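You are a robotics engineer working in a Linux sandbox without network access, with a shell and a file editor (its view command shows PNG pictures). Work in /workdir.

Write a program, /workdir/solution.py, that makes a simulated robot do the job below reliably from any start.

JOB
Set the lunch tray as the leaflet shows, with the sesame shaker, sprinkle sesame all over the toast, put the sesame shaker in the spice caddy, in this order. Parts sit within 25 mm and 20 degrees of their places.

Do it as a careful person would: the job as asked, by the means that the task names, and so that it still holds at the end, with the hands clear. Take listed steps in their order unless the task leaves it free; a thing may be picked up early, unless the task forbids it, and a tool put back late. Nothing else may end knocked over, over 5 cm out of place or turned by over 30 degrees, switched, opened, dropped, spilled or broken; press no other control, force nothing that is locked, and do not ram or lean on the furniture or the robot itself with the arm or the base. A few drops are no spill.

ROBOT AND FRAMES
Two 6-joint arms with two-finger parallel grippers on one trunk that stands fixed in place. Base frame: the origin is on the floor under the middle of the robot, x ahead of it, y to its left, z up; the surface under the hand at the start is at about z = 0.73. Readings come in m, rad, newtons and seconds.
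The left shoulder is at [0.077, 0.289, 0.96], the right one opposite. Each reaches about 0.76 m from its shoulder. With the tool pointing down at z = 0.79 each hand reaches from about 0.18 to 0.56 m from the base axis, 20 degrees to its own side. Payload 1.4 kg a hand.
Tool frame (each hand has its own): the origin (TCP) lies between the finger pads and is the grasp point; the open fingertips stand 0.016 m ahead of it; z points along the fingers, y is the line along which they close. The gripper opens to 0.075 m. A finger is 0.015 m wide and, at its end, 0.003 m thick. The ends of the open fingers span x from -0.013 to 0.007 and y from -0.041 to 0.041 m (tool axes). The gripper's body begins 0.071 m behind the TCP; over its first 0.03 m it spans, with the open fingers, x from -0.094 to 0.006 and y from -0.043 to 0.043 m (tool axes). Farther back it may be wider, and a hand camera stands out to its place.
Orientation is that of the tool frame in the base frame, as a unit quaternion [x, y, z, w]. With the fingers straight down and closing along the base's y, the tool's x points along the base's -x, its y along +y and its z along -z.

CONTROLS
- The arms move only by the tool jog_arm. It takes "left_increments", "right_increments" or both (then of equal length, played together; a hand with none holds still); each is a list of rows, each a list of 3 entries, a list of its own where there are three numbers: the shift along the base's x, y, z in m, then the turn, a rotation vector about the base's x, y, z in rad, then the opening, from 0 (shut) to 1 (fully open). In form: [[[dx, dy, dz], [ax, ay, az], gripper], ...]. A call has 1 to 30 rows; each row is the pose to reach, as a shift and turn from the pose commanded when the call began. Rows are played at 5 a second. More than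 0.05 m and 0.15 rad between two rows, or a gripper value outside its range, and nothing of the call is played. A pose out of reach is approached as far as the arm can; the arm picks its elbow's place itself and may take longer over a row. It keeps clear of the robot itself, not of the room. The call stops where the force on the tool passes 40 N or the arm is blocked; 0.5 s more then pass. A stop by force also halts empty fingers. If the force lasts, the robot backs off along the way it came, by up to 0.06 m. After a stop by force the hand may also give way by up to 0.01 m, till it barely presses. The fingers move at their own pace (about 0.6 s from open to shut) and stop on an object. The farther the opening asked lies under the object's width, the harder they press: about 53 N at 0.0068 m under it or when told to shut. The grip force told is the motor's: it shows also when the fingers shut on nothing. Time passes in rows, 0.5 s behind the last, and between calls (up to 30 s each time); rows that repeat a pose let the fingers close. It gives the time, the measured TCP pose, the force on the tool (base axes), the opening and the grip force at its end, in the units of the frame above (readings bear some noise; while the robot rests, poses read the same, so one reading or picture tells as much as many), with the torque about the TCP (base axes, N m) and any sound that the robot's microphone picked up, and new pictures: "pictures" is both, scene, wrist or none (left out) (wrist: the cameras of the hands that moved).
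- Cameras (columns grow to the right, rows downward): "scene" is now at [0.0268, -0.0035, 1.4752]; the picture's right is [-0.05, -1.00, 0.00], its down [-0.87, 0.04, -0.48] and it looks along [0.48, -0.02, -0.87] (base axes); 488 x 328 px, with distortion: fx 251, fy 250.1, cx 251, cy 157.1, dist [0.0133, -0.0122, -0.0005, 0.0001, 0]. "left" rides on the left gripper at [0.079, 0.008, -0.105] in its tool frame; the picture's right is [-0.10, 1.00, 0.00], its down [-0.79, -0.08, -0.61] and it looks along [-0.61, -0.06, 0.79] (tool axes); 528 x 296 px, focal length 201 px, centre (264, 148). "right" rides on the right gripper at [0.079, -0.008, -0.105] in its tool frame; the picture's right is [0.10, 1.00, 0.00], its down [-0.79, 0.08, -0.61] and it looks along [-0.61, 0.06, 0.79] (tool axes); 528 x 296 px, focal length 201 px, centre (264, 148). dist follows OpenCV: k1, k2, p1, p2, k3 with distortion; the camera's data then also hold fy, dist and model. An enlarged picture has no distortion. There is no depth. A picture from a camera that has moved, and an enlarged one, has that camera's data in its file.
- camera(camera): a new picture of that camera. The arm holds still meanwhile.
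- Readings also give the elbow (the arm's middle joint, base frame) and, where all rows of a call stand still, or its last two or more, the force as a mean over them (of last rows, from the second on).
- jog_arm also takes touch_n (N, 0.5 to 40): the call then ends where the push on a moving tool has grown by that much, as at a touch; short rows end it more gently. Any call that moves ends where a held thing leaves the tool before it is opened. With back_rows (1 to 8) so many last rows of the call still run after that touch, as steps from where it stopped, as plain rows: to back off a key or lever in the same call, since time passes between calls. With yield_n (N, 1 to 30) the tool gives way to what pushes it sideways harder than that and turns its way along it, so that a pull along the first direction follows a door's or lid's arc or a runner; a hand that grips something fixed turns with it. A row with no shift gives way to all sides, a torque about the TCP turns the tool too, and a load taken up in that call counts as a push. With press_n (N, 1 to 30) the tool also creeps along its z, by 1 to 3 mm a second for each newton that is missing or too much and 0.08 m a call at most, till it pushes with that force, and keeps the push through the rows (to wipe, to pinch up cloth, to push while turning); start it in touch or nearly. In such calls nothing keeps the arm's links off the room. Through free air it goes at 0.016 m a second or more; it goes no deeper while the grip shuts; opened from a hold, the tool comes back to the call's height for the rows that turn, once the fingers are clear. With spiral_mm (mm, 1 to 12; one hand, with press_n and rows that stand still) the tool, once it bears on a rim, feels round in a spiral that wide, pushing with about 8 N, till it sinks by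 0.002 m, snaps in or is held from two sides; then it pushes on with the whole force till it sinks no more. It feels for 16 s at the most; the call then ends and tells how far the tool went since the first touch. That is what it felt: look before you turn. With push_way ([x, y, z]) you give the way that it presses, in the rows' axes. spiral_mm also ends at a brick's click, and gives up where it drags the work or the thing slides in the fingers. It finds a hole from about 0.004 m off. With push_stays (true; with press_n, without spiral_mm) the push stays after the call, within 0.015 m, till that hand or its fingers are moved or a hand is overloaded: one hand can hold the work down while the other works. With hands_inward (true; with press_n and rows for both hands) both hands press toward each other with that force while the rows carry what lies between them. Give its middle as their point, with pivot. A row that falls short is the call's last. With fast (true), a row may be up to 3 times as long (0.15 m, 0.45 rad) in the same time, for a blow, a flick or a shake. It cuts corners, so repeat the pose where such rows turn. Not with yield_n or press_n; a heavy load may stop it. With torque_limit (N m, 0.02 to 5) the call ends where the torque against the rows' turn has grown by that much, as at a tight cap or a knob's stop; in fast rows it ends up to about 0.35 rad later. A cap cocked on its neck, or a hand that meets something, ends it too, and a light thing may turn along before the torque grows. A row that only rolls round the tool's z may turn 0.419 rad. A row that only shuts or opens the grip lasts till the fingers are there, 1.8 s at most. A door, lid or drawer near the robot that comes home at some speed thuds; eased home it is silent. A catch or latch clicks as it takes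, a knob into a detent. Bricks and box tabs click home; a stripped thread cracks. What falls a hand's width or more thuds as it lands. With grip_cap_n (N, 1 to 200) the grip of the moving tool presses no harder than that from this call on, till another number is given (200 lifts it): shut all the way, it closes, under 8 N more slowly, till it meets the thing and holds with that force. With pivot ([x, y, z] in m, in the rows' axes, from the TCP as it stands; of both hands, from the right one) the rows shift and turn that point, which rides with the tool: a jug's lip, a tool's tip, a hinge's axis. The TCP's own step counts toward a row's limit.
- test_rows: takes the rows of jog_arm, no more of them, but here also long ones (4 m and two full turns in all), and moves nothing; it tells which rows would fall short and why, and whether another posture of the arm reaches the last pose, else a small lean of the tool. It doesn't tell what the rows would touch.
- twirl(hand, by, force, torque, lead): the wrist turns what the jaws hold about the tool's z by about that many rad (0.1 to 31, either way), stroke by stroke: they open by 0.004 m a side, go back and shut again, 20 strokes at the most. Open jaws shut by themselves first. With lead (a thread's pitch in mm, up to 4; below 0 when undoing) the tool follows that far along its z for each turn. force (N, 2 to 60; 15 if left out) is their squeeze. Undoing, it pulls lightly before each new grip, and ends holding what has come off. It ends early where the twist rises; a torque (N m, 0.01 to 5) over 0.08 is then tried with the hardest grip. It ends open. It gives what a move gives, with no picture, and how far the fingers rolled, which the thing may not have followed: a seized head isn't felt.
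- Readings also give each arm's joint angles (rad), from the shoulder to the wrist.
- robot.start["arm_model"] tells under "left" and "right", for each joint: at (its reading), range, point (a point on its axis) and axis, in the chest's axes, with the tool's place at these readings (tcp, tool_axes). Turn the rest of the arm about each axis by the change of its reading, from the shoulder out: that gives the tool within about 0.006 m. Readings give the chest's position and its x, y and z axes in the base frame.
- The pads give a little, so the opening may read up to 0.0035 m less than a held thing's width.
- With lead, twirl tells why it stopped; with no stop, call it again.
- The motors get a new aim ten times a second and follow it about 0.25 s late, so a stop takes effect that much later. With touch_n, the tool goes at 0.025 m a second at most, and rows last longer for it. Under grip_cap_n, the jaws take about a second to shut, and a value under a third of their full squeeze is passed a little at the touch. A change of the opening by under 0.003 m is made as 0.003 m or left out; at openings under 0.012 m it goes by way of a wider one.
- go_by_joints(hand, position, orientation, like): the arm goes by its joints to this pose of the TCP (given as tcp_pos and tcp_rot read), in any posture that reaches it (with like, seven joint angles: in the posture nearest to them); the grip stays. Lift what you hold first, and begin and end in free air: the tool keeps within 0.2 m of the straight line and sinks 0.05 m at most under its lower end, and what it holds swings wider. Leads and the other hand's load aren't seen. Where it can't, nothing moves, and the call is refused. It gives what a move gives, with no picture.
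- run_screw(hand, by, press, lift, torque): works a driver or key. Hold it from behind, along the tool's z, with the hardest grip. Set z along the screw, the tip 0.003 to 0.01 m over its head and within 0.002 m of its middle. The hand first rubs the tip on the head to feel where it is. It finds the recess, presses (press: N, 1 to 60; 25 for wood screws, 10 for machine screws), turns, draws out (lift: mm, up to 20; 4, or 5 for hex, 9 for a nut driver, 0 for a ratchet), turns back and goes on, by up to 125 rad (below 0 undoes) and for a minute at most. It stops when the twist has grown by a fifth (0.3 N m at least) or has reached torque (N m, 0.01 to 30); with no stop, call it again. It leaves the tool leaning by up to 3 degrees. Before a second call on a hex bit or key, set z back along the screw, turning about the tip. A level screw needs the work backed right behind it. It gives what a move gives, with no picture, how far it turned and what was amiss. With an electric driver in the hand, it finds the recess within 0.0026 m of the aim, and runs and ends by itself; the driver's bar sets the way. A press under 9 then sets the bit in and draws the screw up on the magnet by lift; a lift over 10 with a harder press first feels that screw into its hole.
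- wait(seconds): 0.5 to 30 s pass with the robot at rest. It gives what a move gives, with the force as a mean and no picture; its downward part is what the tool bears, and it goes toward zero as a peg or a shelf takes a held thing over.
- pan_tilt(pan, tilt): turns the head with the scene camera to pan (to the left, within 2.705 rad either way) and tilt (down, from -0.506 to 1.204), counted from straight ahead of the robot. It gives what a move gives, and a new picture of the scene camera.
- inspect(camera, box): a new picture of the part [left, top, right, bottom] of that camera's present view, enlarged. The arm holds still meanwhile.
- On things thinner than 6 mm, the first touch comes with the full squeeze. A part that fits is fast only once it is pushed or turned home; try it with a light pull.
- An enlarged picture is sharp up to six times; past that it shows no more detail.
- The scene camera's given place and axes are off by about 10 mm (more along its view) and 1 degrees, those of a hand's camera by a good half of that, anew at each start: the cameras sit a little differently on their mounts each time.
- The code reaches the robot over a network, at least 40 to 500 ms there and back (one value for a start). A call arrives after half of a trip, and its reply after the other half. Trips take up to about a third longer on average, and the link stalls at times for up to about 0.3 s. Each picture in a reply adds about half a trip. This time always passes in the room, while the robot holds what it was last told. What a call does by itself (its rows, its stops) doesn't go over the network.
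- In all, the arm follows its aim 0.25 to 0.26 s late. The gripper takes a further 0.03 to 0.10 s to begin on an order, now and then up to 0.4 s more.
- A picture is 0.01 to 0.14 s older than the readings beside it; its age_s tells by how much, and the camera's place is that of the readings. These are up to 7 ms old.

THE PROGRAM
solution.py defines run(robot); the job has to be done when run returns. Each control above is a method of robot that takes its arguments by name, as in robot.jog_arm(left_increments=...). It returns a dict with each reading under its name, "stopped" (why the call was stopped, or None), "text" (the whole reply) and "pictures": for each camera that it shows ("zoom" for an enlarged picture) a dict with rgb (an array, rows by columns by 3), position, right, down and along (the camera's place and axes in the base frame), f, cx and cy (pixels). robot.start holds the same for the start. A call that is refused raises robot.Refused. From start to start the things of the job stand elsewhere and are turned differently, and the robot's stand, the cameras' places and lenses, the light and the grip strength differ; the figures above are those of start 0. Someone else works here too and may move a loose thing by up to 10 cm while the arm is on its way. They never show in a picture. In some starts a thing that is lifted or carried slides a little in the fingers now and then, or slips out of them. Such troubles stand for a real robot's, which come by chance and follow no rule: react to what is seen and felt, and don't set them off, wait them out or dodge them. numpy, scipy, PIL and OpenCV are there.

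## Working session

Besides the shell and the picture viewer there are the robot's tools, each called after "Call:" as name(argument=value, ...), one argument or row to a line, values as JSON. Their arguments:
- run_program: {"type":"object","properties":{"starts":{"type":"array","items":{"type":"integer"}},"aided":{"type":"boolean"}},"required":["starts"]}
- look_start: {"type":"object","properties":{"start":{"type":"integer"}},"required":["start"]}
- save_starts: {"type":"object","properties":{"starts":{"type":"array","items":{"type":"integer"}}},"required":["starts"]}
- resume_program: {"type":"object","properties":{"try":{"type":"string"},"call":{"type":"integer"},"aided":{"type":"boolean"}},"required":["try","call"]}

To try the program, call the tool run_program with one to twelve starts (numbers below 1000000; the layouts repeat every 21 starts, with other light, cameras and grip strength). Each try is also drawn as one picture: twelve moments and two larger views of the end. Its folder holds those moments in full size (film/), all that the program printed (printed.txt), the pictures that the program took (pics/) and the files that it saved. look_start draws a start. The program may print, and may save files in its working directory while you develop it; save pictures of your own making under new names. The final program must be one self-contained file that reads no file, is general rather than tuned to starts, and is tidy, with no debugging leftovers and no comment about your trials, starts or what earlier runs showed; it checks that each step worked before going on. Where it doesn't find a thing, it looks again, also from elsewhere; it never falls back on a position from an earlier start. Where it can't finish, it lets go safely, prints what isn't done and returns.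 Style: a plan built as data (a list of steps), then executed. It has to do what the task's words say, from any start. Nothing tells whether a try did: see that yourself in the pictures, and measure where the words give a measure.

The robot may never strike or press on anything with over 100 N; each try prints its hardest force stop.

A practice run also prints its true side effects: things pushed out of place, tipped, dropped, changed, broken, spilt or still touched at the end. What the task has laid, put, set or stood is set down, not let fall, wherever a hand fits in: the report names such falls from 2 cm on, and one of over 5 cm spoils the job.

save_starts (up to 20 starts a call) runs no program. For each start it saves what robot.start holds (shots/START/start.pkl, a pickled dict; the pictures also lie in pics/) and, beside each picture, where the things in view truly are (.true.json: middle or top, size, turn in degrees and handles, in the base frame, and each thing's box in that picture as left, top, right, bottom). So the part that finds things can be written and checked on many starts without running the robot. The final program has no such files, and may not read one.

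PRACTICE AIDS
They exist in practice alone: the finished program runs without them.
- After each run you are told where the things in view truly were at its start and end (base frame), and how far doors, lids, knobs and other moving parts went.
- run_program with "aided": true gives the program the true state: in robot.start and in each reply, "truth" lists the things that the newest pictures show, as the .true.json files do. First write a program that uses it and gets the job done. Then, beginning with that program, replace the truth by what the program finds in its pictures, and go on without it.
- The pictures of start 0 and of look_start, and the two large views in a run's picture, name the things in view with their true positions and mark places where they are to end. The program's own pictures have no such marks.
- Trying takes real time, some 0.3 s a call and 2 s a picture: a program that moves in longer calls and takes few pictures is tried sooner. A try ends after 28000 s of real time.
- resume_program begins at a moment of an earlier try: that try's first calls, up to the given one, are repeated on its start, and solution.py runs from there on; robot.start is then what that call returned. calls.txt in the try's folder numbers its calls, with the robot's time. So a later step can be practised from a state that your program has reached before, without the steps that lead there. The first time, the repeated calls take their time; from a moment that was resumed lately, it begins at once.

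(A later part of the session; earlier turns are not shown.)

```bash
cd /workdir; cat src/e_motion.py src/f_plan.py
```

```text
# ---------------------------------------------------------------- one arm

BACKLASH = np.array([0.0007, 0.0035, 0.002, 0.012, 0.009, 0.010])
FLEX = np.array([0.0, 0.0, 0.0, 0.14, 0.21, 0.0])
# What may be wrong with the readings: the arm's stand, the tool, each joint's zero, each joint's passing play.
ERROR_SPREAD = np.array([0.015, 0.015, 0.012, 0.012, 0.012, 0.02] + [0.002] * 3 + [0.007] * 3
                        + [0.002, 0.002, 0.004, 0.04, 0.025, 0.035] + [0.002, 0.002, 0.001, 0.004, 0.004, 0.006])
STAND, TOOL, ZERO, PLAY = (slice(k, k + 6) for k in range(0, 24, 6))
SPARE = 0.05


def joint_line(*stops):
    """Closely spaced joint angles from stop to stop."""
    parts = [np.linspace(a, b, int(abs(b - a).max() / 0.04) + 2) for a, b in zip(stops, stops[1:])]
    return np.vstack(parts)


class Arm:
    """Moves one arm in the frame of the scene camera, and learns from the hand's camera where it truly is."""

    def __init__(self, robot, hand):
        self.robot, self.hand = robot, hand
        self.errors, self.covariance = np.zeros(24), np.diag(ERROR_SPREAD ** 2)
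        self.slack, self.opening = np.zeros(6), OPENING
        self.gains, self.calibrated = np.ones(3), False
        self.held = self.grip = None
        self.q = np.zeros(6)
        self.read(robot.start)
        self.mount = inverse(chain(hand, self.q)[0]) @ View(robot.start["pictures"][hand]).given

    def read(self, reply):
        q = np.delete(reply[self.hand + "_joint angles"], 2)
        keep = np.ones(24)
        keep[PLAY] = np.exp(-np.linalg.norm(q - self.q) / 1.0)
        self.errors = self.errors * keep
        self.covariance = self.covariance * np.outer(keep, keep) + np.diag((1 - keep ** 2) * ERROR_SPREAD ** 2)
        self.q, self.width = q, reply[self.hand + "_width"]
        self.force = np.array(reply[self.hand + "_force"])
        return reply

    def model(self, q, errors):
        """The true stand, joint offsets and tool offset under these errors."""
        tool, points, axes = chain(self.hand, q)
        lever = (points[..., 4, :] + tool[..., :3, 3])[..., None, :] / 2 - points
        offsets = errors[ZERO] + errors[PLAY] + FLEX * np.sum(np.cross(lever, -UP) * axes, -1)
        base = frame(shoulder(self.hand))
        return nudged(base, errors[STAND]) @ inverse(base), offsets, nudged(frame(), errors[TOOL])

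    def tool_at(self, q, errors=None):
        stand, offsets, tip = self.model(q, self.errors if errors is None else errors)
        return stand @ chain(self.hand, q + offsets)[0] @ tip

    @property
    def tool(self):
        return self.tool_at(self.q)

    def joints(self, tools):
        """The joint readings that bring the tool to these true poses, and the room left to the limits."""
        stand, _, tip = self.model(self.q, self.errors)
        q, room = joints_for(self.hand, inverse(stand) @ tools @ inverse(tip))
        q = q - self.model(q, self.errors)[1]
        return q, np.minimum(room, np.minimum(q - JOINT_LOW, JOINT_HIGH - q).min(-1))

    def links(self, q):
        """The true tool poses and the points of the joints."""
        stand, offsets, tip = self.model(q, self.errors)
        tools, points, _ = chain(self.hand, q + offsets)
        return stand @ tools @ tip, apply(stand, points)

    def camera(self):
        """Where the hand's camera should be, that pose's covariance, and how it changes with the errors."""
        pose = self.tool @ self.mount
        slopes = np.array([gap(pose, self.tool_at(self.q, self.errors + 1e-4 * e) @ self.mount) / 1e-4
                           for e in np.eye(24)]).T
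        return pose, slopes @ self.covariance @ slopes.T, slopes

    def learn(self, found, information):
        """Takes in the camera's pose that a picture gave, fitted with camera() as its prior."""
        expected, spread, slopes = self.camera()
        gain = self.covariance @ slopes.T @ np.linalg.inv(spread)
        left = np.linalg.inv(np.linalg.inv(spread) + information)
        self.errors = self.errors + gain @ gap(expected, found)
        self.covariance = self.covariance - gain @ (spread - left) @ gain.T

    def play(self, joints, rests=2, **options):
        """One call through these joint angles, with the joints' backlash taken up."""
        start, last, rows = chain(self.hand, self.q + BACKLASH * self.slack)[0], self.q, []
        for q in joints:
            self.slack, last = np.clip(self.slack + (q - last) / 0.003, -1, 1), q
            step = gap(start, chain(self.hand, q + BACKLASH * self.slack)[0])
            rows.append([step[:3].tolist(), step[3:].tolist(), self.opening / OPENING])
        try:
            reply = self.read(self.robot.jog_arm(**{self.hand + "_increments": rows + rows[-1:] * rests}, **options))
        except self.robot.Refused as refusal:
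            raise Trouble(f"a move was refused: {refusal}")
        if "out of reach" in reply["text"] or (reply["stopped"] and "touch_n" not in options):
            raise Trouble(f"the {self.hand} arm was stopped: {reply['stopped'] or 'out of reach'}")
        return reply

    def follow(self, path, speed=0.04):
        """Along closely spaced joint angles, setting off and stopping gently; speed is in metres per row."""
        path = np.vstack([self.q, path])
        tools = chain(self.hand, path)[0]
        steps = np.maximum(np.linalg.norm(np.diff(tools[:, :3, 3], axis=0), axis=1),
                           0.35 * np.linalg.norm(rotvec(tools[1:, :3, :3] @ inverse(tools[:-1])[:, :3, :3]), axis=1))
        along = np.r_[0, np.cumsum(steps + 1e-9)]
        calls = int(along[-1] / (17 * speed)) + 1
        share = np.linspace(0, 1, int(1.5 * along[-1] / calls / speed) + 3)[1:]
        for k in range(calls):
            stations = (k + share ** 2 * (3 - 2 * share)) * along[-1] / calls
            self.play(np.transpose([np.interp(stations, along, q) for q in path.T]), rests=2 * (k == calls - 1))

    def reach(self, tool, speed=0.015, within=0.0015):
        """Straight to a true pose nearby, going after what is left of the way."""
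        q, room = self.joints(tool)
        if room < 0:
            raise Trouble("a pose is out of reach")
        for _ in range(3):
            self.follow(joint_line(self.q, q), speed)
            if np.linalg.norm(gap(self.tool, tool) * [1, 1, 1, 0.08, 0.08, 0.04]) < within:
                break

    def fingers(self, opening, force=200):
        self.opening = float(np.clip(opening, 0, OPENING))
        self.play([self.q], rests=2 if opening else 7, grip_cap_n=force)

    def view(self, box=None):
        """What the hand's camera sees, all of it or enlarged, with the hand itself blocked out."""
        reply = self.robot.inspect(camera=self.hand, box=box) if box else self.robot.camera(camera=self.hand)
        view = View(reply["pictures"]["zoom" if box else self.hand], self.gains, self.mount)
        margin = int(view.f / 70) + 1
        for side, k in product((-1, 1), range(len(FINGER) - 1)):
            view.block(finger_corners(self.width, side)[4 * k:4 * k + 8], margin)
        view.block(BODY_CORNERS, margin)
        view.pose = self.tool @ self.mount
        return view


# ---------------------------------------------------------------- keeping clear

SAFE_HEIGHT = TABLE + 0.15
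PAD_X = -0.001


def finger_points(width):
    levels = [0.016, 0.006, -0.004, -0.02, -0.035, -0.05, -0.066, -0.085]
    x0, x1, thick = (np.interp(np.negative(levels), -FINGER[:, 0], column) for column in FINGER.T[1:])
    return np.array([[x, side * (width / 2 + t), z] for z, a, b, t in zip(levels, x0, x1, thick)
                     for x in np.linspace(a, b, int((b - a) / 0.018) + 2) for side in (-1, 1)])


def hand_balls(arm, q):
    """Centres and radii of balls round the gripper's body, its camera, the wrist and the forearm."""
    tools, joints = arm.links(q)
    body = grid([-0.078, -0.055, -0.031, -0.008], [-0.028, 0.0, 0.028], [-0.088])
    stalk = [[0.025, 0, -0.112], [0.05, 0, -0.112], [0.087, 0.008 * SIDE[arm.hand], -0.115], [-0.044, 0, -0.125]]
    links = np.stack([joints[:, 4], joints[:, 3], 0.7 * joints[:, 3] + 0.3 * joints[:, 2]], 1)
    radii = np.r_[[0.023] * len(body), 0.018, 0.018, 0.027, 0.042, 0.052, 0.052, 0.05]
    return np.concatenate([apply(tools, np.vstack([body, stalk])), links], 1), radii


def thing_points(name):
    """Points round the foot and the top of a thing, in its own frame."""
    if name == "straw":
        return grid([0.0], [0.0], [0.0, 0.03, 0.06])
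    rings = [oblong(s.half_x, s.half_y, s.corner, z, s.x) for s in SOLIDS[name] for z in (0.0, s.top)]
    return np.unique(np.vstack(rings).round(4), axis=0)


def offsets(points, poses, near):
    """For each solid: which of the points are near it, how far they are beside it, and how far above it."""
    for name, pose in poses.items():
        local = (points - pose[:3, 3]).astype(np.float32) @ pose[:3, :3].astype(np.float32)
        for s in SOLIDS[name]:
            x, y, above = abs(local[:, 0] - s.x) - s.half_x, abs(local[:, 1] - s.y) - s.half_y, local[:, 2] - s.top
            which = np.flatnonzero((x < near) & (y < near) & (above < near))
            x, y = x[which] + s.corner, y[which] + s.corner
            beside = np.hypot(np.maximum(x, 0), np.maximum(y, 0)) + np.minimum(np.maximum(x, y), 0) - s.corner
            yield which, abs(beside + s.wall / 2) - s.wall / 2 if s.wall else beside, above[which]


def clearance(points, poses, radii=0.0, most=0.03):
    """The least distance between each set of balls (sets x balls x 3) and the table or any thing."""
    flat = points.reshape(-1, 3)
    distance = flat[:, 2] - TABLE
    for which, beside, above in offsets(flat, poses, most + np.max(radii)):
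        distance[which] = np.minimum(distance[which], np.maximum(beside, above))
    return np.minimum((distance.reshape(points.shape[:-1]) - radii).min(-1), most)


def rise_needed(points, poses, radii=0.0, margin=0.012):
    """How far each set of balls has to rise to pass over everything with a margin."""
    flat, room = points.reshape(-1, 3), np.broadcast_to(radii, points.shape[:-1]).ravel() + margin
    rise = TABLE + room - flat[:, 2]
    for which, beside, above in offsets(flat, poses, room.max() + 0.05):
        rise[which] = np.maximum(rise[which], np.where(beside < room[which], room[which] - above, -1.0))
    return rise.reshape(points.shape[:-1]).max(-1)


def hand_clearance(arm, q, width, poses, touching=None):
    """The hand's clearance at these joint angles; only its fingers may come to the thing that it is touching."""
    others = {name: pose for name, pose in poses.items() if name != touching}
    fingers = apply(arm.tool_at(q), finger_points(width))
    centres, radii = hand_balls(arm, q)
    return np.minimum(clearance(fingers + 0.006 * UP, others), clearance(centres, poses, radii))


# ---------------------------------------------------------------- routes

def raised(arm, q, height=SAFE_HEIGHT, inward=0.0):
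    """Joint angles with the hand drawn back till all of it is over that height, as far as the joints allow."""
    tool = arm.tool_at(q)
    centres, radii = hand_balls(arm, q[None])
    rise = max(height - min(tool[2, 3] - 0.02, (centres[0, :, 2] - radii).min()), 0.0)
    back = UP - tool[:3, 2] * 2 * (tool[2, 2] < -0.3)
    out = unit((tool[:3, 3] - shoulder(arm.hand)) * [1, 1, 0])
    q = arm.joints(shifted(tool, rise * back / back[2] - inward * out))[0]
    return np.clip(q, JOINT_LOW + [0.1, 0.1, 0.5, 0.1, 0.1, 0.1], JOINT_HIGH - 0.1)


def route(arm, goal, poses, width):
    """Stops that take the empty hand up, across and down to the goal's joint angles without touching anything."""
    best = (np.inf, None)
    for extra, pull_first, pull_last in product((0.0, 0.05), (0.0, 0.08, 0.2), (0.0, 0.08, 0.2)):
        first = [raised(arm, arm.q, SAFE_HEIGHT + extra * (k > 0), pull_first * (k > 0)) for k in range(2)]
        last = [raised(arm, goal, SAFE_HEIGHT + extra * (k < 1), pull_last * (k < 1)) for k in range(2)]
        stops = [arm.q, *first, *last, goal]
        room = hand_clearance(arm, joint_line(*stops[1:-1]), width, poses).min()
        cost = abs(np.diff(stops, axis=0)).max(1).sum() - 200 * room
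        if room > 0.004 and cost < best[0]:
            best = (cost, stops)
        if room >= 0.03:
            break
    if best[1] is None:
        raise Trouble("no clear way for the hand")
    return best[1]


def carry_route(arm, name, grip, start, goal, poses):
    """Joint angles that carry an upright thing from over start to over goal as low as the things between allow.

    Returns the cost, the joint angles and the heights over start and goal; None where there is no such way.
    """
    t = np.linspace(0, 1, 41)
    chord = goal[:3, 3] - start[:3, 3]
    side = np.cross(UP, chord) / (np.linalg.norm(chord[:2]) + 1e-6)
    spin = wrap(yaw_of(goal) - yaw_of(start))
    ways = [(0.0, 0.0)] + [(size * sign, size * sign * skew) for size in (0.05, 0.1, 0.17) for sign in (-1, 1)
                           for skew in (0.0, -0.6, 0.6)]
    carried = np.vstack([thing_points(name), apply(grip, finger_points(HOLDS[name].width))])
    best = None
    for angle, (bow, skew) in product((spin, spin - 2 * np.pi * np.sign(spin)), ways):
        bulge = bow * np.sin(np.pi * t) + skew * np.sin(2 * np.pi * t)
        things = frame(start[:3, 3] + np.outer(t, chord) + np.outer(bulge, side), about(2, yaw_of(start) + t * angle))
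        things[:, 2, 3] = TABLE
        q, room = arm.joints(shifted(things, 0.04 * UP) @ grip)
        if room.min() < -0.1:
            continue
        centres, radii = hand_balls(arm, q)
        rise = np.maximum(rise_needed(apply(things, carried), poses), rise_needed(centres - 0.04 * UP, poses, radii, 0.006))
        rise[[0, -1]] = np.maximum(rise[[0, -1]], np.array([start[2, 3], goal[2, 3]]) - TABLE + 0.012)
        length = np.linalg.norm(np.diff(things[:, :3, 3], axis=0), axis=1).sum() + 0.1 * abs(angle)
        rise = np.max(rise - 0.5 * np.maximum(abs(t[:, None] - t) * length - 0.02, 0), 1)
        q, room = arm.joints(shifted(things, np.outer(rise, UP)) @ grip)
        cost = 0.25 * length + 3 * rise.max() + 3 * rise.mean() + max(0.15 - room.min(), 0)
        if room.min() > SPARE / 2 and abs(np.diff(q, axis=0)).max() < 0.4 and (best is None or cost < best[0]):
            best = (cost, q, TABLE + rise[[0, -1]])
    return best


# ---------------------------------------------------------------- grips

TILTS = np.radians([0, 12, -12, 24, -24, 34, -34, 42, -42, 50, -50, 56, -56])


def grips_for(name, tilts=TILTS):
    """Tool poses in the thing's frame, and what each costs for not being square to it."""
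    hold, grips, costs = HOLDS[name], [], []
    for lean, tilt, flip in product(hold.leans, tilts, (0.0, np.pi)):
        square = about(0, lean - hold.flare)
        rotation = square @ about(1, tilt) @ about(2, flip) @ DOWN
        lowest = max(((square.T @ rotation) @ [x, 0, FINGER[0, 0]])[2] for x in FINGER[0, 1:3])
        centre = ((square.T @ rotation) @ [PAD_X, 0, FINGER[0, 0]])[2]
        reach = hold.depth + (centre - lowest) * (hold.depth < 0.005)
        tip = hold.point + reach * (square @ -UP if hold.flare or hold.depth < 0.005 else rotation[:, 2])
        grips.append(frame(tip - rotation @ [PAD_X, 0, FINGER[0, 0]], rotation))
        costs.append(0.5 * tilt ** 2 + 2 * abs(lean))
    return np.array(grips), np.array(costs)


def spins_of(name):
    return frame(rotation=about(2, np.arange(HOLDS[name].spins) * 2 * np.pi / HOLDS[name].spins))


def standoff(name, thing, tools):
    """The tool poses drawn back from a grip till the fingertips are clear over the thing."""
    rise = thing[2, 3] + SOLIDS[name][0].top + 0.035 - tools[..., 2, 3]
    way = np.cross(tools[..., :3, 1], np.cross(UP, tools[..., :3, 1])) if HOLDS[name].flare else UP
    return shifted(tools, way * (rise / way[..., 2])[..., None])


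def grip_costs(arm, name, thing, tools, width, poses):
    """What it costs to come down to each tool pose at a thing, by the room to joint limits and to other things."""
    shape, tools = tools.shape[:-2], tools.reshape(-1, 4, 4)
    (q, room), (q_over, room_over) = arm.joints(tools), arm.joints(standoff(name, thing, tools))
    room = np.minimum(room, room_over)
    costs, able = np.full(len(tools), np.inf), np.flatnonzero(room > SPARE)
    if len(able):
        poses = dict(poses, **{name: thing})
        free = np.minimum(*[hand_clearance(arm, joints[able], width, poses, name) for joints in (q, q_over)])
        costs[able] = np.where(free > 0.002, 3 * ramp(free, 0.014, 0.0) ** 2 + 2 * ramp(room[able], 0.3, 0.0) ** 2, np.inf)
    return costs.reshape(shape)


def release_width(name):
    return min(max(HOLDS[name].width + 0.009, 0.013), HOLDS[name].opening)


def choose_grip(arms, name, start, goal, poses, tilts=TILTS):
    """The cheapest (cost, arm, grip) that both takes the thing at start and sets it at goal; None if none does."""
    grips, costs = grips_for(name, tilts)
    spins, options = spins_of(name), []
    others = {other: pose for other, pose in poses.items() if other != name}
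    passed = {other: pose for other, pose in others.items() if RIDERS.get(other) != name}
    for arm in arms:
        take = grip_costs(arm, name, start, start @ spins[:, None] @ grips, HOLDS[name].opening, others)
        leave = grip_costs(arm, name, goal, goal @ spins[:, None] @ grips, release_width(name), passed)
        yaws = np.arange(len(spins)) * 2 * np.pi / len(spins)
        turning = 0.15 * abs(wrap(yaw_of(goal) - yaw_of(start) + yaws - yaws[:, None]))
        total = take[:, None] + leave + turning[..., None] + costs
        for k in np.argsort(total, None)[:200:8]:
            i, j, g = np.unravel_index(k, total.shape)
            if np.isfinite(total[i, j, g]):
                options.append((total[i, j, g], arm, spins[i] @ grips[g], goal @ spins[j] @ inverse(spins[i])))
    for cost, arm, grip, end in sorted(options, key=lambda option: option[0]):
        way = carry_route(arm, name, grip, upright(start), end, passed)
        if way:
            return cost + way[0], arm, grip
    return None


# ---------------------------------------------------------------- tipping the shaker

MOUTH = np.array([0.0, 0.0, 0.086])
SHAKER_POINTS = np.vstack([circle(0.021, 0.0, 8), circle(0.021, 0.055, 8), circle(0.012, 0.086, 4)])


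def tipped(mouth, heading, angle, spin):
    """Poses of the shaker with its mouth at a point, tipped by an angle toward a heading."""
    rotation = about(2, heading) @ about(1, angle) @ about(2, spin)
    return frame(mouth - rotation @ MOUTH, rotation)


def pour_rise(arm, grip, shakers, poses):
    """How far each pose of the shaker has to rise to be clear, and the joints' room there."""
    flat = shakers.reshape(-1, 4, 4)
    carried = np.vstack([SHAKER_POINTS, apply(grip, finger_points(HOLDS["shaker"].width))])
    centres, radii = hand_balls(arm, arm.joints(flat @ grip)[0])
    rise = np.maximum(rise_needed(apply(flat, carried), poses), rise_needed(centres, poses, radii, 0.008))
    room = arm.joints(shifted(flat, np.outer(rise, UP)) @ grip)[1]
    return rise.reshape(shakers.shape[:-2]), room.reshape(shakers.shape[:-2])


def choose_pour(arm, grip, spots, poses, angle):
    """The cheapest (cost, heading, spin) to tip the shaker over the first spot and take it to all the others."""
    turns = np.arange(24) * np.pi / 12
    heading, spin = (x.reshape(-1, 1) for x in np.meshgrid(turns, turns))
    angles = np.r_[np.linspace(0, angle, 8), np.full(len(spots) - 1, angle)]
    mouths = np.vstack([[spots[0]] * 7, spots])
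    shakers = tipped(mouths, heading, angles, spin)
    q, room = arm.joints(shifted(shakers, 0.07 * UP) @ grip)
    able = np.flatnonzero((room.min(1) > 0) & (abs(np.diff(q, axis=1)).max((1, 2)) < 1.2))
    if not len(able):
        return np.inf, None, None
    rise, room = pour_rise(arm, grip, shakers[able], poses)
    costs = 30 * rise[:, 7:].max(1) + 10 * rise[:, 4:7].max(1) + 2 * ramp(room.min(1), 0.3, 0.0) ** 2
    costs[room.min(1) < SPARE] = np.inf
    k = np.argmin(costs)
    return costs[k], heading[able[k], 0], spin[able[k], 0]
```

```bash
cd /workdir; cat src/g_world.py src/h_job.py; cat dev/log.py dev/t_straw.py dev/t_pour.py
```

```text
# ---------------------------------------------------------------- knowing where things are

HEAD = (-0.08, 1.0)
TABLE_LOW, TABLE_HIGH = np.array([0.15, -0.74]), np.array([0.88, 0.62])
SEARCH_ORDER = ("tray", "leaflet", "plate", "toast", "bowl", "milk", "jelly", "mandarin", "salad", "spoon", "straw",
                "caddy", "shaker")
STANDS = {"spoon": ("rest", 0.012), "straw": ("holder", 0.005)}
ROBOT_POINTS = grid(np.linspace(-0.1, 0.16, 6), np.linspace(-0.44, 0.44, 30), [0.03, 0.128])


class World:
    """The poses of the things, kept up to date from the scene camera and the hands' cameras."""

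    def __init__(self, robot):
        self.robot = robot
        self.arms = [Arm(robot, hand) for hand in SIDE]
        self.poses = {"robot": frame([0, 0, TABLE])}
        self.missing, self.taken = set(SEARCH_ORDER), set()
        self.eye = self.gains = self.boxes = None

    def floor_under(self, point):
        """The height of what a thing with its middle there stands on."""
        for name in ("caddy", "tray"):
            floor = SOLIDS[name][0]
            if name in self.poses and np.all(abs(apply(inverse(self.poses[name]), point)[:2]) < floor[:2]):
                return TABLE + floor.top
        return TABLE

    def shaped(self):
        return {name: pose for name, pose in self.poses.items() if name in SHAPES and name not in ("leaflet", "toast")}

    def put(self, name, pose):
        """Records a thing's pose, and that of what rides on it or holds it."""
        for rider, carrier in RIDERS.items():
            if carrier == name and rider in self.poses and name in self.poses:
                self.poses[rider] = pose @ inverse(self.poses[name]) @ self.poses[rider]
        if name in STANDS and name not in self.taken:
            self.poses[STANDS[name][0]] = pose
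        self.poses[name] = pose

    def scene_view(self):
        """The table in one sharp picture, with the robot blocked out."""
        if self.boxes is None:
            whole = View(self.robot.pan_tilt(pan=HEAD[0], tilt=HEAD[1])["pictures"]["scene"])
            width, height = (whole.size * 0.35).astype(int)
            top = int(np.clip(whole.project([0.93, 0, TABLE])[1], 0, whole.size[1] - 2 * height))
            self.boxes = [[int(u), v, int(u + width), int(v + height)] for v in (top, int(top + height - 4))
                          for u in np.linspace(0, whole.size[0] - width, 3)]
        picture = stitch([self.robot.inspect(camera="scene", box=box)["pictures"]["zoom"] for box in self.boxes])
        if self.gains is None:
            self.gains = white_balance(picture)
        view = View(picture, self.gains, self.eye)
        view.blocked = cv2.dilate((picture["rgb"].max(2) == 0).astype(np.float32), np.ones((5, 5)))
        view.block(apply(self.poses["robot"], ROBOT_POINTS), 10)
        cube = grid([-0.05, 0.05], [-0.05, 0.05], [-0.05, 0.05])
        for arm in self.arms:
            tool, joints = arm.links(arm.q)
            stations = np.vstack([joints[1:5], tool[:3, 3]])
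            for a, b in zip(stations, stations[1:]):
                view.block(np.vstack([a + cube, b + cube]))
        return view

    def find(self, view, name):
        """A thing's pose in a view, sought where it was and then on the whole table; None if it isn't there."""
        regions = [(TABLE_LOW, TABLE_HIGH)]
        if name == "toast":
            regions = [self.poses["plate"][:2, 3] + [[-0.015], [0.015]]] if "plate" in self.poses else []
        elif name in self.poses:
            regions.insert(0, self.poses[name][:2, 3] + [[-0.14], [0.14]])
        lift = STANDS[name][1] if name in STANDS and name not in self.taken else 0.0
        yaws = np.arange(-2.2, -0.9, 0.025) if name == "leaflet" else None
        for low, high in regions:
            score, pose = detect(view, name, low, high, TABLE + lift, yaws)
            if score > SHAPES[name].needs:
                if name not in ("tray", "caddy", "leaflet"):
                    pose[2, 3] = self.floor_under(pose[:3, 3]) + lift
                if name == "tray":
                    facing = yaw_of(self.poses[name]) if name in self.poses else np.radians(-125)
                    pose[:3, :3] = about(2, facing + wrap(yaw_of(pose) - facing, np.pi))
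                return pose
        return None

    def scan(self, view, names, camera=None):
        """Finds the named things in a view and fits them to their outlines."""
        blocked, found = view.blocked, []
        for name in SEARCH_ORDER:
            pose = self.find(view, name) if name in names else None
            if pose is not None:
                self.put(name, pose)
                found.append(name)
            if (pose is not None or name not in names and name in self.poses) and name not in ("tray", "plate"):
                body = "plate" if name == "toast" else name
                view.block(apply(self.poses[body], SHAPES[body].points), 0)
        view.blocked = blocked
        spreads = {name: looseness(0.008, 0, 0, 0.1 * bool(SHAPES[name].period)) for name in found if name in self.shaped()}
        if spreads:
            poses, _, _ = fit(view, self.shaped(), spreads, camera)
            for name in spreads:
                self.put(name, poses[name])
        self.missing = (self.missing | set(names)) - set(found)

    def survey(self):
        """Parks the arms and finds everything anew."""
        for arm in self.arms:
            self.park(arm)
        view = self.scene_view()
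        if self.eye is None:
            self.scan(view, SEARCH_ORDER, (view.given, looseness(0.001, 0.015, 0.02, 0.001)))
            self.eye = view.pose
        self.scan(view, [name for name in SEARCH_ORDER if name != "straw" or name not in self.taken])

    def park(self, arm):
        goal = joints_for(arm.hand, frame([0.10, 0.62 * SIDE[arm.hand], 0.94], about(2, 1.45 * SIDE[arm.hand]) @ DOWN))[0]
        if abs(goal - arm.q).max() > 0.15:
            arm.follow(joint_line(*route(arm, goal, self.poses, arm.width)))

    def hand_view(self, arm, box=None):
        view = arm.view(box)
        view.block(apply(self.poses["robot"], ROBOT_POINTS), 4)
        return view

    def look(self, arm, target=None):
        """Fits the hand's camera and the things that it sees to each other; tells how well each was seen."""
        view = self.hand_view(arm)
        expected, spread, _ = arm.camera()
        if arm.held:
            self.put(arm.held, arm.tool @ inverse(arm.grip))
        poses = self.shaped()
        spreads = {name: looseness(0.005 if name in (target, "caddy") else 0.002, 0.0005, 0.003,
                                   0.03 * bool(SHAPES[name].period))
                   for name in poses if name != arm.held and name not in self.missing}
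        spreads["tray"] = looseness(0.001, 0.0005, 0.002, 0.005)
        doubt = np.sqrt(np.trace(spread[3:, 3:]))
        if doubt > 0.02:
            align(view, {name: poses[name] for name in spreads}, min(2.5 * doubt, 0.16))
        poses, seen, information = fit(view, poses, spreads, (expected, spread))
        arm.learn(view.pose, information)
        for name in spreads:
            if seen[name][0] > 0.5:
                self.put(name, poses[name])
        if arm.held:
            seen[arm.held] = self.feel(arm, view)
        return seen

    def feel(self, arm, view):
        """Fits the held thing's pose in the hand."""
        name, pose = arm.held, arm.tool @ inverse(arm.grip)
        lever = pose[:3, :3] @ HOLDS[name].point
        spread = looseness(0.003, 0.002, 0.08, 0.05 * bool(SHAPES[name].period or HOLDS[name].flare), lever)
        poses, seen, _ = fit(view, {name: pose}, {name: spread}, reaches=(12, 8, 5, 3, 2, 2))
        if seen[name][0] > 0.4:
            arm.grip = inverse(poses[name]) @ arm.tool
        self.put(name, arm.tool @ inverse(arm.grip))
        return seen[name]

    def calibrate(self, arm):
        """Finds the camera's place on the hand from the fingertips, then the arm's errors from views of the tray."""
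        side, middle = SIDE[arm.hand], self.poses["tray"][:3, 3]
        spot = np.array([np.clip(middle[0] - 0.03, 0.29, 0.42), middle[1] + 0.05 * side, 0.90])
        arm.opening, mount = OPENING, None
        for roll, tilt in ((0.0, 0.0), (-0.9, -0.25), (0.6, -0.3)):
            goal = arm.joints(frame(spot, about(2, side * roll) @ about(1, tilt) @ DOWN))[0]
            arm.follow(joint_line(*route(arm, goal, self.poses, OPENING)))
            if mount is None:
                reply = self.robot.inspect(camera=arm.hand, box=[158, 60, 370, 179])
                arm.gains = white_balance(reply["pictures"]["zoom"])
                mount = fit_mount(View(reply["pictures"]["zoom"], arm.gains), chain(arm.hand, arm.q)[0], arm.width)
                arm.mount = arm.mount if mount is None else mount
            self.look(arm)
        arm.calibrated = True
        self.poses["robot"] = arm.model(arm.q, arm.errors)[0] @ frame([0, 0, TABLE])


# ---------------------------------------------------------------- handling things

def take(world, arm, name, grip):
    """Comes down on a thing, looking on the way, and grips it."""
    hold = HOLDS[name]

    def over():
        return standoff(name, world.poses[name], world.poses[name] @ grip)

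    stops = route(arm, arm.joints(over())[0], world.poses, hold.opening)
    arm.opening = hold.opening
    arm.follow(joint_line(*stops[:-1]))
    world.look(arm, name)
    arm.reach(over(), 0.03, 0.003)
    world.look(arm, name)
    arm.reach(over(), within=0.002)
    arm.reach(world.poses[name] @ grip)
    arm.fingers(0.0, hold.force)
    arm.held, arm.grip = name, inverse(world.poses[name]) @ arm.tool
    world.taken.add(name)


def hover(world, arm, goal):
    """Brings the held thing to a pose nearby, and corrects that till the camera sees it there and level."""
    for _ in range(4):
        arm.reach(goal() @ arm.grip, 0.008, 0.002)
        world.look(arm)
        points = thing_points(arm.held)
        if abs(apply(world.poses[arm.held], points) - apply(goal(), points)).max() < 0.004:
            return


def carry(world, arm, anchor, place):
    """Lifts the held thing and brings it over a place in the anchor's frame; returns that place, turned to suit."""
    name, hold = arm.held, HOLDS[arm.held]
    start = upright(world.poses[name])
    others = {other: pose for other, pose in world.poses.items() if name not in (other, RIDERS.get(other))}
    rise = max(rise_needed(apply(start, thing_points(name))[None], others)[0], 0.012)
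    hover(world, arm, lambda: shifted(start, rise * UP))
    places = place @ spins_of(name)
    goals = world.poses[anchor] @ places
    start = upright(world.poses[name])
    costs = grip_costs(arm, name, goals[0], goals @ arm.grip, release_width(name), others)
    costs += [0.15 * abs(wrap(yaw_of(goal) - yaw_of(start))) for goal in goals]
    for k in np.argsort(costs)[:np.isfinite(costs).sum()]:
        way = carry_route(arm, name, arm.grip, shifted(start, -0.012 * UP), goals[k], others)
        if way:
            arm.follow(joint_line(arm.q, way[1][0]), 0.01)
            arm.follow(way[1], hold.speed)
            world.look(arm)
            return places[k]
    raise Trouble(f"no way to carry the {name}")


def set_down(world, arm, anchor, place):
    name = arm.held
    goal = world.poses[anchor] @ place
    height = world.poses[name][2, 3] - goal[2, 3]
    hover(world, arm, lambda: shifted(world.poses[anchor] @ place, height * UP))
    goal = world.poses[anchor] @ place
    arm.reach(shifted(goal, 0.004 * UP) @ arm.grip, 0.008)
    arm.follow(joint_line(arm.q, arm.joints(shifted(goal, -0.0015 * UP) @ arm.grip)[0]), 0.004)
    let_go(world, arm, goal)


def let_go(world, arm, pose):
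    name = arm.held
    arm.fingers(max(arm.width + 0.011, 0.013))
    world.put(name, pose)
    arm.held = arm.grip = None
    arm.follow(joint_line(arm.q, arm.joints(standoff(name, pose, arm.tool))[0]), 0.012)
    world.look(arm, name)


def move(world, name, anchor, place):
    choice = choose_grip(world.arms, name, world.poses[name], world.poses[anchor] @ place, world.poses)
    if choice is None:
        raise Trouble(f"no grip for the {name}")
    _, arm, grip = choice
    if not arm.calibrated:
        world.calibrate(arm)
        return move(world, name, anchor, place)
    take(world, arm, name, grip)
    set_down(world, arm, anchor, carry(world, arm, anchor, place))


# ---- dev logging (not part of the final program)
import pickle,sys,traceback
NAMES={'tray':'lunch tray','plate':'toast plate','bowl':'goulash bowl','salad':'sprout salad dish','milk':'small milk pack','mandarin':'mandarin','jelly':'grape jelly cup','spoon':'school spoon','straw':'drinking straw','shaker':'sesame shaker','caddy':'caddy','toast':'honey toast'}
np.set_printoptions(precision=1,suppress=True,linewidth=200)
LOG=open('log.txt','w'); STATE={'n':0,'truth':{},'pic':0,'clock':0}
def log(*a): print('[%d]'%STATE['n'],*a,file=LOG,flush=True)
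class Spy:
    def __init__(s,robot):
        s.r=robot; s.start=robot.start; s.Refused=robot.Refused
        for t in robot.start.get('truth',[]): STATE['truth'][t['name']]=t
    def __getattr__(s,k):
        f=getattr(s.r,k)
        def g(**kw):
            r=f(**kw); STATE['n']+=1; STATE['reply']=r
            for t in r.get('truth',None) or []: STATE['truth'][t['name']]=t
            extra=[l for l in r.get('text','').split('\n') if not l.startswith(('left_','right_','clock','chest','head','left joints','right joints'))]
            if k not in('inspect','camera','pan_tilt','test_rows') and (extra or r.get('stopped')): log('  !',k,r.get('stopped'),' | '.join(extra)[:300])
            return r
        return g
def truth_of(n):
    t=STATE['truth'].get(NAMES.get(n))
    return '' if not t else 'TRUE %s z0 %s tilt %s yaw %s'%(t.get('centre',t.get('top')),t.get('foot_top_z',[0])[0],t.get('tilt'),t.get('yaw'))
def overlay(view,poses,tag):
    im=np.clip(view.rgb,0,255).astype(np.uint8); im[view.blocked>0]=im[view.blocked>0]//4*3
    for name,col,pts,nrm in visible_edges(view,poses,list(poses)):
        for u in view.project(pts): cv2.circle(im,tuple(np.round(u*16).astype(int)),12,(0,255,255),-1,cv2.LINE_AA,4)
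    cv2.putText(im,'%d %s'%(STATE['n'],tag),(4,14),0,0.45,(255,0,255),1,cv2.LINE_AA)
    cv2.imwrite('v%03d.jpg'%STATE['n'],im[...,::-1],[1,88])
def wrap_after(owner,name,after):
    f=getattr(owner,name) if not isinstance(owner,dict) else owner[name]
    def g(*a,**k):
        out=f(*a,**k); after(out,*a,**k); return out
    if isinstance(owner,dict): owner[name]=g
    else: setattr(owner,name,g)
def _hv(out,w,arm,box=None): STATE['view']=out; STATE['before']=arm.tool
wrap_after(World,'hand_view',_hv)
def _look(seen,w,arm,target=None):
    d=gap(STATE['before'],arm.tool)*1000; n=arm.held or target
    s=''
    if n: s='%s pos %s tilt %.1f %s'%(n,w.poses[n][:3,3]*1000,np.degrees(tilt_of(w.poses[n])),truth_of(n))
    log('look',arm.hand[0],'d',d.round().astype(int),' '.join('%s %.2f/%d'%(k[:3],*v) for k,v in seen.items() if v[1]),'|',s)
    overlay(STATE['view'],w.shaped(),str(n))
wrap_after(World,'look',_look)
def _scan(out,w,view,names,camera=None):
    log('scan missing',w.missing,' '.join('%s%.2f'%(k[:3],v) for k,v in STATE.get('sc',{}).items())); overlay(view,{k:v for k,v in w.poses.items() if k in SHAPES},'scan')
wrap_after(World,'scan',_scan)
def _det(out,view,name,*a,**k): STATE.setdefault('sc',{})[name]=out[0]
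wrap_after(globals(),'detect',_det)
def _reach(out,arm,tool,*a,**k): log('  reach err',gap(arm.tool,tool)*1000,'F',arm.force)
wrap_after(Arm,'reach',_reach)
def _fing(out,arm,opening,force=200): log('  fingers',opening,'width %.4f'%arm.width,'grip',STATE['reply'][arm.hand+'_grip_force'],'F',arm.force)
wrap_after(Arm,'fingers',_fing)
def _mount(out,view,tool,width): log('mount',None if out is None else gap(inverse(tool)@view.given,out)*1000)
wrap_after(globals(),'fit_mount',_mount)
def _cg(out,arms,name,*a,**k): log('choose',name,out and (round(out[0],2),out[1].hand,'tilt %.0f'%(180-np.degrees(tilt_of(out[2])))))
wrap_after(globals(),'choose_grip',_cg)

def zoom_at(w,arm,point,size=110):
    v=View({'rgb':np.zeros((296,528,3)),'position':[0,0,0],'right':[1,0,0],'down':[0,1,0],'along':[0,0,1],'f':201,'cx':264,'cy':148},pose=arm.tool@arm.mount)
    half=np.array([size,size*296/528])/2; c=np.clip(v.project(point),half,[528,296]-half)
    return w.hand_view(arm,[int(x) for x in np.r_[c-half,c+half]])
def run(robot):
    w=World(Spy(robot))
    try:
        w.survey()
        move(w,'plate','tray',frame([-0.072,-0.031,TRAY_FLOOR])); w.survey()
        move(w,'milk','tray',frame([0.136,0.090,TRAY_FLOOR])); w.survey()
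        place=frame([0,0,0.003])
        _,arm,grip=choose_grip(w.arms,'straw',w.poses['straw'],w.poses['milk']@place,w.poses,np.radians([0,12,24,30]))
        take(w,arm,'straw',grip); place=carry(w,arm,'milk',place)
        for h in (0.006,0.003,0.003,-0.004,-0.012,-0.03):
            arm.reach(w.poses['milk']@shifted(place,[0,0,0.069+h])@arm.grip,0.005,0.0005)
            v=zoom_at(w,arm,apply(w.poses['milk'],[0,0,0.075]),130)
            P={'milk':w.poses['milk'],'straw':arm.tool@inverse(arm.grip)}
            lever=P['straw'][:3,:3]@HOLDS['straw'].point
            Q,seen,_=fit(v,P,{'milk':looseness(0.003,0.001,0.003,0.02),'straw':looseness(0.0005,0.0005,0.03,0,lever)},reaches=(16,10,6,4,3))
            if h>0: w.poses['milk']=Q['milk']; arm.grip=inverse(Q['straw'])@arm.tool
            overlay(v,Q,'h %g'%h)
            log('zoom',h,seen,'tip in milk',(inverse(Q['milk'])@Q['straw'])[:3,3]*1000,truth_of('straw'),truth_of('milk'))
        arm.reach(w.poses['milk']@place@arm.grip,0.008)
        let_go(w,arm,w.poses['milk']@place); w.survey()
    except Exception: print(traceback.format_exc()[-500:])

def run(robot):
    w=World(Spy(robot)); robot=w.robot
    def snap(tag):
        eye=View(STATE['whole'],pose=w.eye); u=eye.project(w.poses['toast'][:3,3]+[0,0,0.02])
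        r=robot.inspect(camera='scene',box=[int(u[0]-60),int(u[1]-40),int(u[0]+60),int(u[1]+40)])
        v=View(r['pictures']['zoom'],w.gains,w.eye); c=w.poses['toast'][:2,3]
        cv2.imwrite('s%03d_%s.png'%(STATE['n'],tag),v.plan_view(v.rgb,0.755,c-0.12,(400,400),0.0006).clip(0,255).astype(np.uint8)[...,::-1])
    try:
        w.survey(); STATE['whole']=robot.camera(camera='scene')['pictures']['scene']
        move(w,'plate','tray',frame([-0.072,-0.031,TRAY_FLOOR])); w.survey()
        place=frame([0,0,CADDY_FLOOR]); HOLDS['shaker']=HOLDS['shaker']._replace(point=(0,0,0.05))
        _,arm,grip=choose_grip(w.arms[:1],'shaker',w.poses['shaker'],w.poses['caddy']@place,w.poses,np.radians([-58,58]))
        take(w,arm,'shaker',grip)
        start=upright(w.poses['shaker']); hover(w,arm,lambda: shifted(start,0.015*UP))
        others={k:v for k,v in w.poses.items() if k!='shaker'}
        spots=apply(w.poses['toast'],[[0,0,0.022]])
        for A in (145,140,135,130):
            c,h,sp=choose_pour(arm,arm.grip,spots,others,np.radians(A)); log('pour',A,c,h,sp)
            if np.isfinite(c): break
        deg=np.arange(0,A+1,5); S=tipped(spots[0],h,np.radians(deg),sp); rise,room=pour_rise(arm,arm.grip,S,others); log(rise*1000,room)
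        S=shifted(S,np.outer(rise,UP))
        way=carry_route(arm,'shaker',arm.grip,start,S[0],others)
        arm.follow(way[1]); Q=arm.joints(S@arm.grip)[0]; arm.follow(Q[:13])
        high=arm.joints(shifted(S[12],0.06*UP)@arm.grip)[0]; away=high+[-1.0,0,0,0,0,0]
        def out(tag):
            arm.follow(joint_line(arm.q,high,away)); snap(tag); arm.follow(joint_line(arm.q,high,Q[12]))
        out('0')
        for a,kind,amp in ((125,'none',0),(125,'wait',6),(125,'axis',0.02),(125,'axis',0.045),(125,'side',0.02),(A,'none',0),(A,'wait',6),(A,'axis',0.02),(115,'axis',0.03),(A,'axis',0.045)):
            k=a//5; arm.follow(Q[12:k+1],0.03)
            if kind=='wait': robot.wait(seconds=amp)
            elif kind!='none':
                way=-S[k][:3,2] if kind=='axis' else (S[k]@arm.grip)[:3,1]
                arm.play([arm.joints(shifted(S[k],way*amp*j)@arm.grip)[0] for j in (1,0)*6],fast=amp>0.04)
            arm.follow(Q[12:k+1][::-1],0.03); out('%d%s%g'%(a,kind,amp))
    except Exception: print(traceback.format_exc()[-500:])
```

```bash
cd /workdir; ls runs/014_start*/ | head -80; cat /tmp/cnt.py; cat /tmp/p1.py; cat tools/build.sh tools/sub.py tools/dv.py
```

```text
calls.txt
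film
film.png
log.txt
pics
printed.txt
s064_0.png
s069_125none0.png
s075_125wait6.png
s081_125axis0.02.png
s087_125axis0.045.png
s093_125side0.02.png
s098_140none0.png
s104_140wait6.png
s110_140axis0.02.png
s116_115axis0.03.png
s122_140axis0.045.png
solution.py
v009.jpg
v014.jpg
v016.jpg
v018.jpg
v020.jpg
v024.jpg
v029.jpg
v032.jpg
v034.jpg
v041.jpg
v049.jpg
v051.jpg
v053.jpg
v060.jpg
exec(open('/workdir/tools/dv.py').read())
fs=sorted(glob.glob(sys.argv[1]+'/s*.png')); ims=[cv2.imread(f)[...,::-1] for f in fs]; out=[]; lab=[]
for a,b,f in zip(ims,ims[1:],fs[1:]):
    a=a.astype(np.float32); b=b.astype(np.float32); d=cv2.GaussianBlur(b-a,(0,0),0.9); d-=cv2.medianBlur(d,5)*0+cv2.GaussianBlur(d,(0,0),8)
    m=abs(d).max(2); pk=(m>14)&(m==cv2.dilate(m,np.ones((5,5)))); v,u=np.nonzero(pk); r=np.hypot(u-200,v-200)*0.6
    print(os.path.basename(f),len(u),'mean',(np.mean(u)-200)*0.6,(np.mean(v)-200)*0.6,'r pct',np.percentile(r,[50,80,95]) if len(u) else '')
    out.append(np.clip(128+2*d,0,255).astype(np.uint8)); lab.append(os.path.basename(f))
mosaic(out+[ims[-1]],4,scale=0.8,labels=lab+['end'])
exec(open('/workdir/tools/dv.py').read())
import json
PL={'plate':(-75,-30),'bowl':(106,-30),'salad':(25,83),'milk':(136,90),'straw':(136,90),'mandarin':(-135,98),'jelly':(-62,100),'spoon':(86,-112.5)}
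class R: pass
def layout(i):
    T={}
    for f in glob.glob(f'shots/{i}/pics/*.true.json'):
        j=json.load(open(f)); j=j if isinstance(j,list) else j.get('things',j)
        for t in j: T[t['name']]=t
    if i<10: T.update(pickle.load(open(f'runs/007_start{i}/survey.pkl','rb'))['T'])
    return T
for i in map(int,sys.argv[1:]):
    T=layout(i); P=true_poses(T); r=R(); r.start=pickle.load(open(f'shots/{i}/start.pkl','rb'))
    arms=[Arm(r,h) for h in SIDE]
    if 'tray' not in P: print(i,'no tray'); continue
    y=yaw_of(P['tray']); y=y if abs(wrap(y+np.radians(125)))<np.pi/2 else y+np.pi
    P['tray']=frame(P['tray'][:3,3],about(2,y)); P['robot']=frame([0,0,TABLE])
    if 'plate' in P: P['toast']=P['plate']@frame(rotation=about(2,np.pi/2))
    if 'spoon' in P: P['rest']=P['spoon']
    if 'straw' in P: P['holder']=P['straw']
    if 'caddy' in P: P['caddy'][2,3]=TABLE
    P['leaflet']=frame([P['tray'][0,3]+0.25,P['tray'][1,3],TABLE],about(2,-np.pi/2))
    s=''
    for n,xy in PL.items():
        goal=P['tray']@frame([xy[0]/1000,xy[1]/1000,TRAY_FLOOR]); t0=time.time()
        if n in P:
            c=choose_grip(arms,n,P[n],goal,P)
            s+=' %s:%s(%.1fs)'%(n[:3],'NONE' if c is None else '%s %.1f t%d'%(c[1].hand[0],c[0],180-np.degrees(tilt_of(c[2]))),time.time()-t0)
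        else: s+=' %s:?'%n[:3]
        if n=='plate': P['toast']=goal
        P[n]=goal
    print(i,s)
#!/bin/bash
# usage: build.sh [extra dev file ...]  -> solution.py
cd /workdir; cat src/*.py "$@" > solution.py; python3 -m py_compile solution.py && wc -l solution.py
def sub(f,a,b):
    f='/workdir/'+f; s=open(f).read(); assert s.count(a)>=1,(f,a); open(f,'w').write(s.replace(a,b))
def between(f,a,b,new):
    f='/workdir/'+f; s=open(f).read(); i=s.index(a); j=s.index(b,i+1) if b else len(s); open(f,'w').write(s[:i]+new+s[j:])
import sys,glob,pickle,time
sys.path[:0]=['/workdir/tools']
from mos import mosaic
import os
for _f in sorted(glob.glob('/workdir/src/*.py')): exec(compile(open(_f).read(),_f,'exec'))
np.set_printoptions(precision=3,suppress=True,linewidth=170)
NAMES={'tray':'lunch tray','plate':'toast plate','bowl':'goulash bowl','salad':'sprout salad dish','milk':'small milk pack','mandarin':'mandarin','jelly':'grape jelly cup','spoon':'school spoon','straw':'drinking straw','shaker':'sesame shaker','caddy':'caddy'}
def true_poses(T):
    P={}
    for k,n in NAMES.items():
        if n in T:
            t=T[n]; c=t.get('centre',t.get('top')); z=t['foot_top_z'][0] if 'foot_top_z' in t else 0.73
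            P[k]=frame([c[0],c[1],z],about(2,np.radians(t['yaw'])))
    return P
def draw(view,poses,scale=1):
    im=np.clip(view.rgb,0,255).astype(np.uint8); im[view.blocked>0]//=2
    im=cv2.resize(im,None,fx=scale,fy=scale,interpolation=cv2.INTER_CUBIC)
    for name,col,pts,nrm in visible_edges(view,poses,list(poses)):
        for u in view.project(pts): cv2.circle(im,tuple(np.round(((u+0.5)*scale-0.5)*16).astype(int)),16,(0,255,255),-1,cv2.LINE_AA,4)
    return im
def tool_of(r,h): return frame(r[h+'_tcp_pos'],Rotation.from_quat(r[h+'_tcp_rot']).as_matrix())
def q_of(r,h): return np.delete(r[h+'_joint angles'],2)
def block_hand(v,mount,width):
    keep=v.pose; v.pose=mount
    for s in (-1,1):
        c=finger_corners(width,s)
        for k in range(3): v.block(c[4*k:4*k+8],3)
    v.block(BODY_CORNERS,3); v.pose=keep
```

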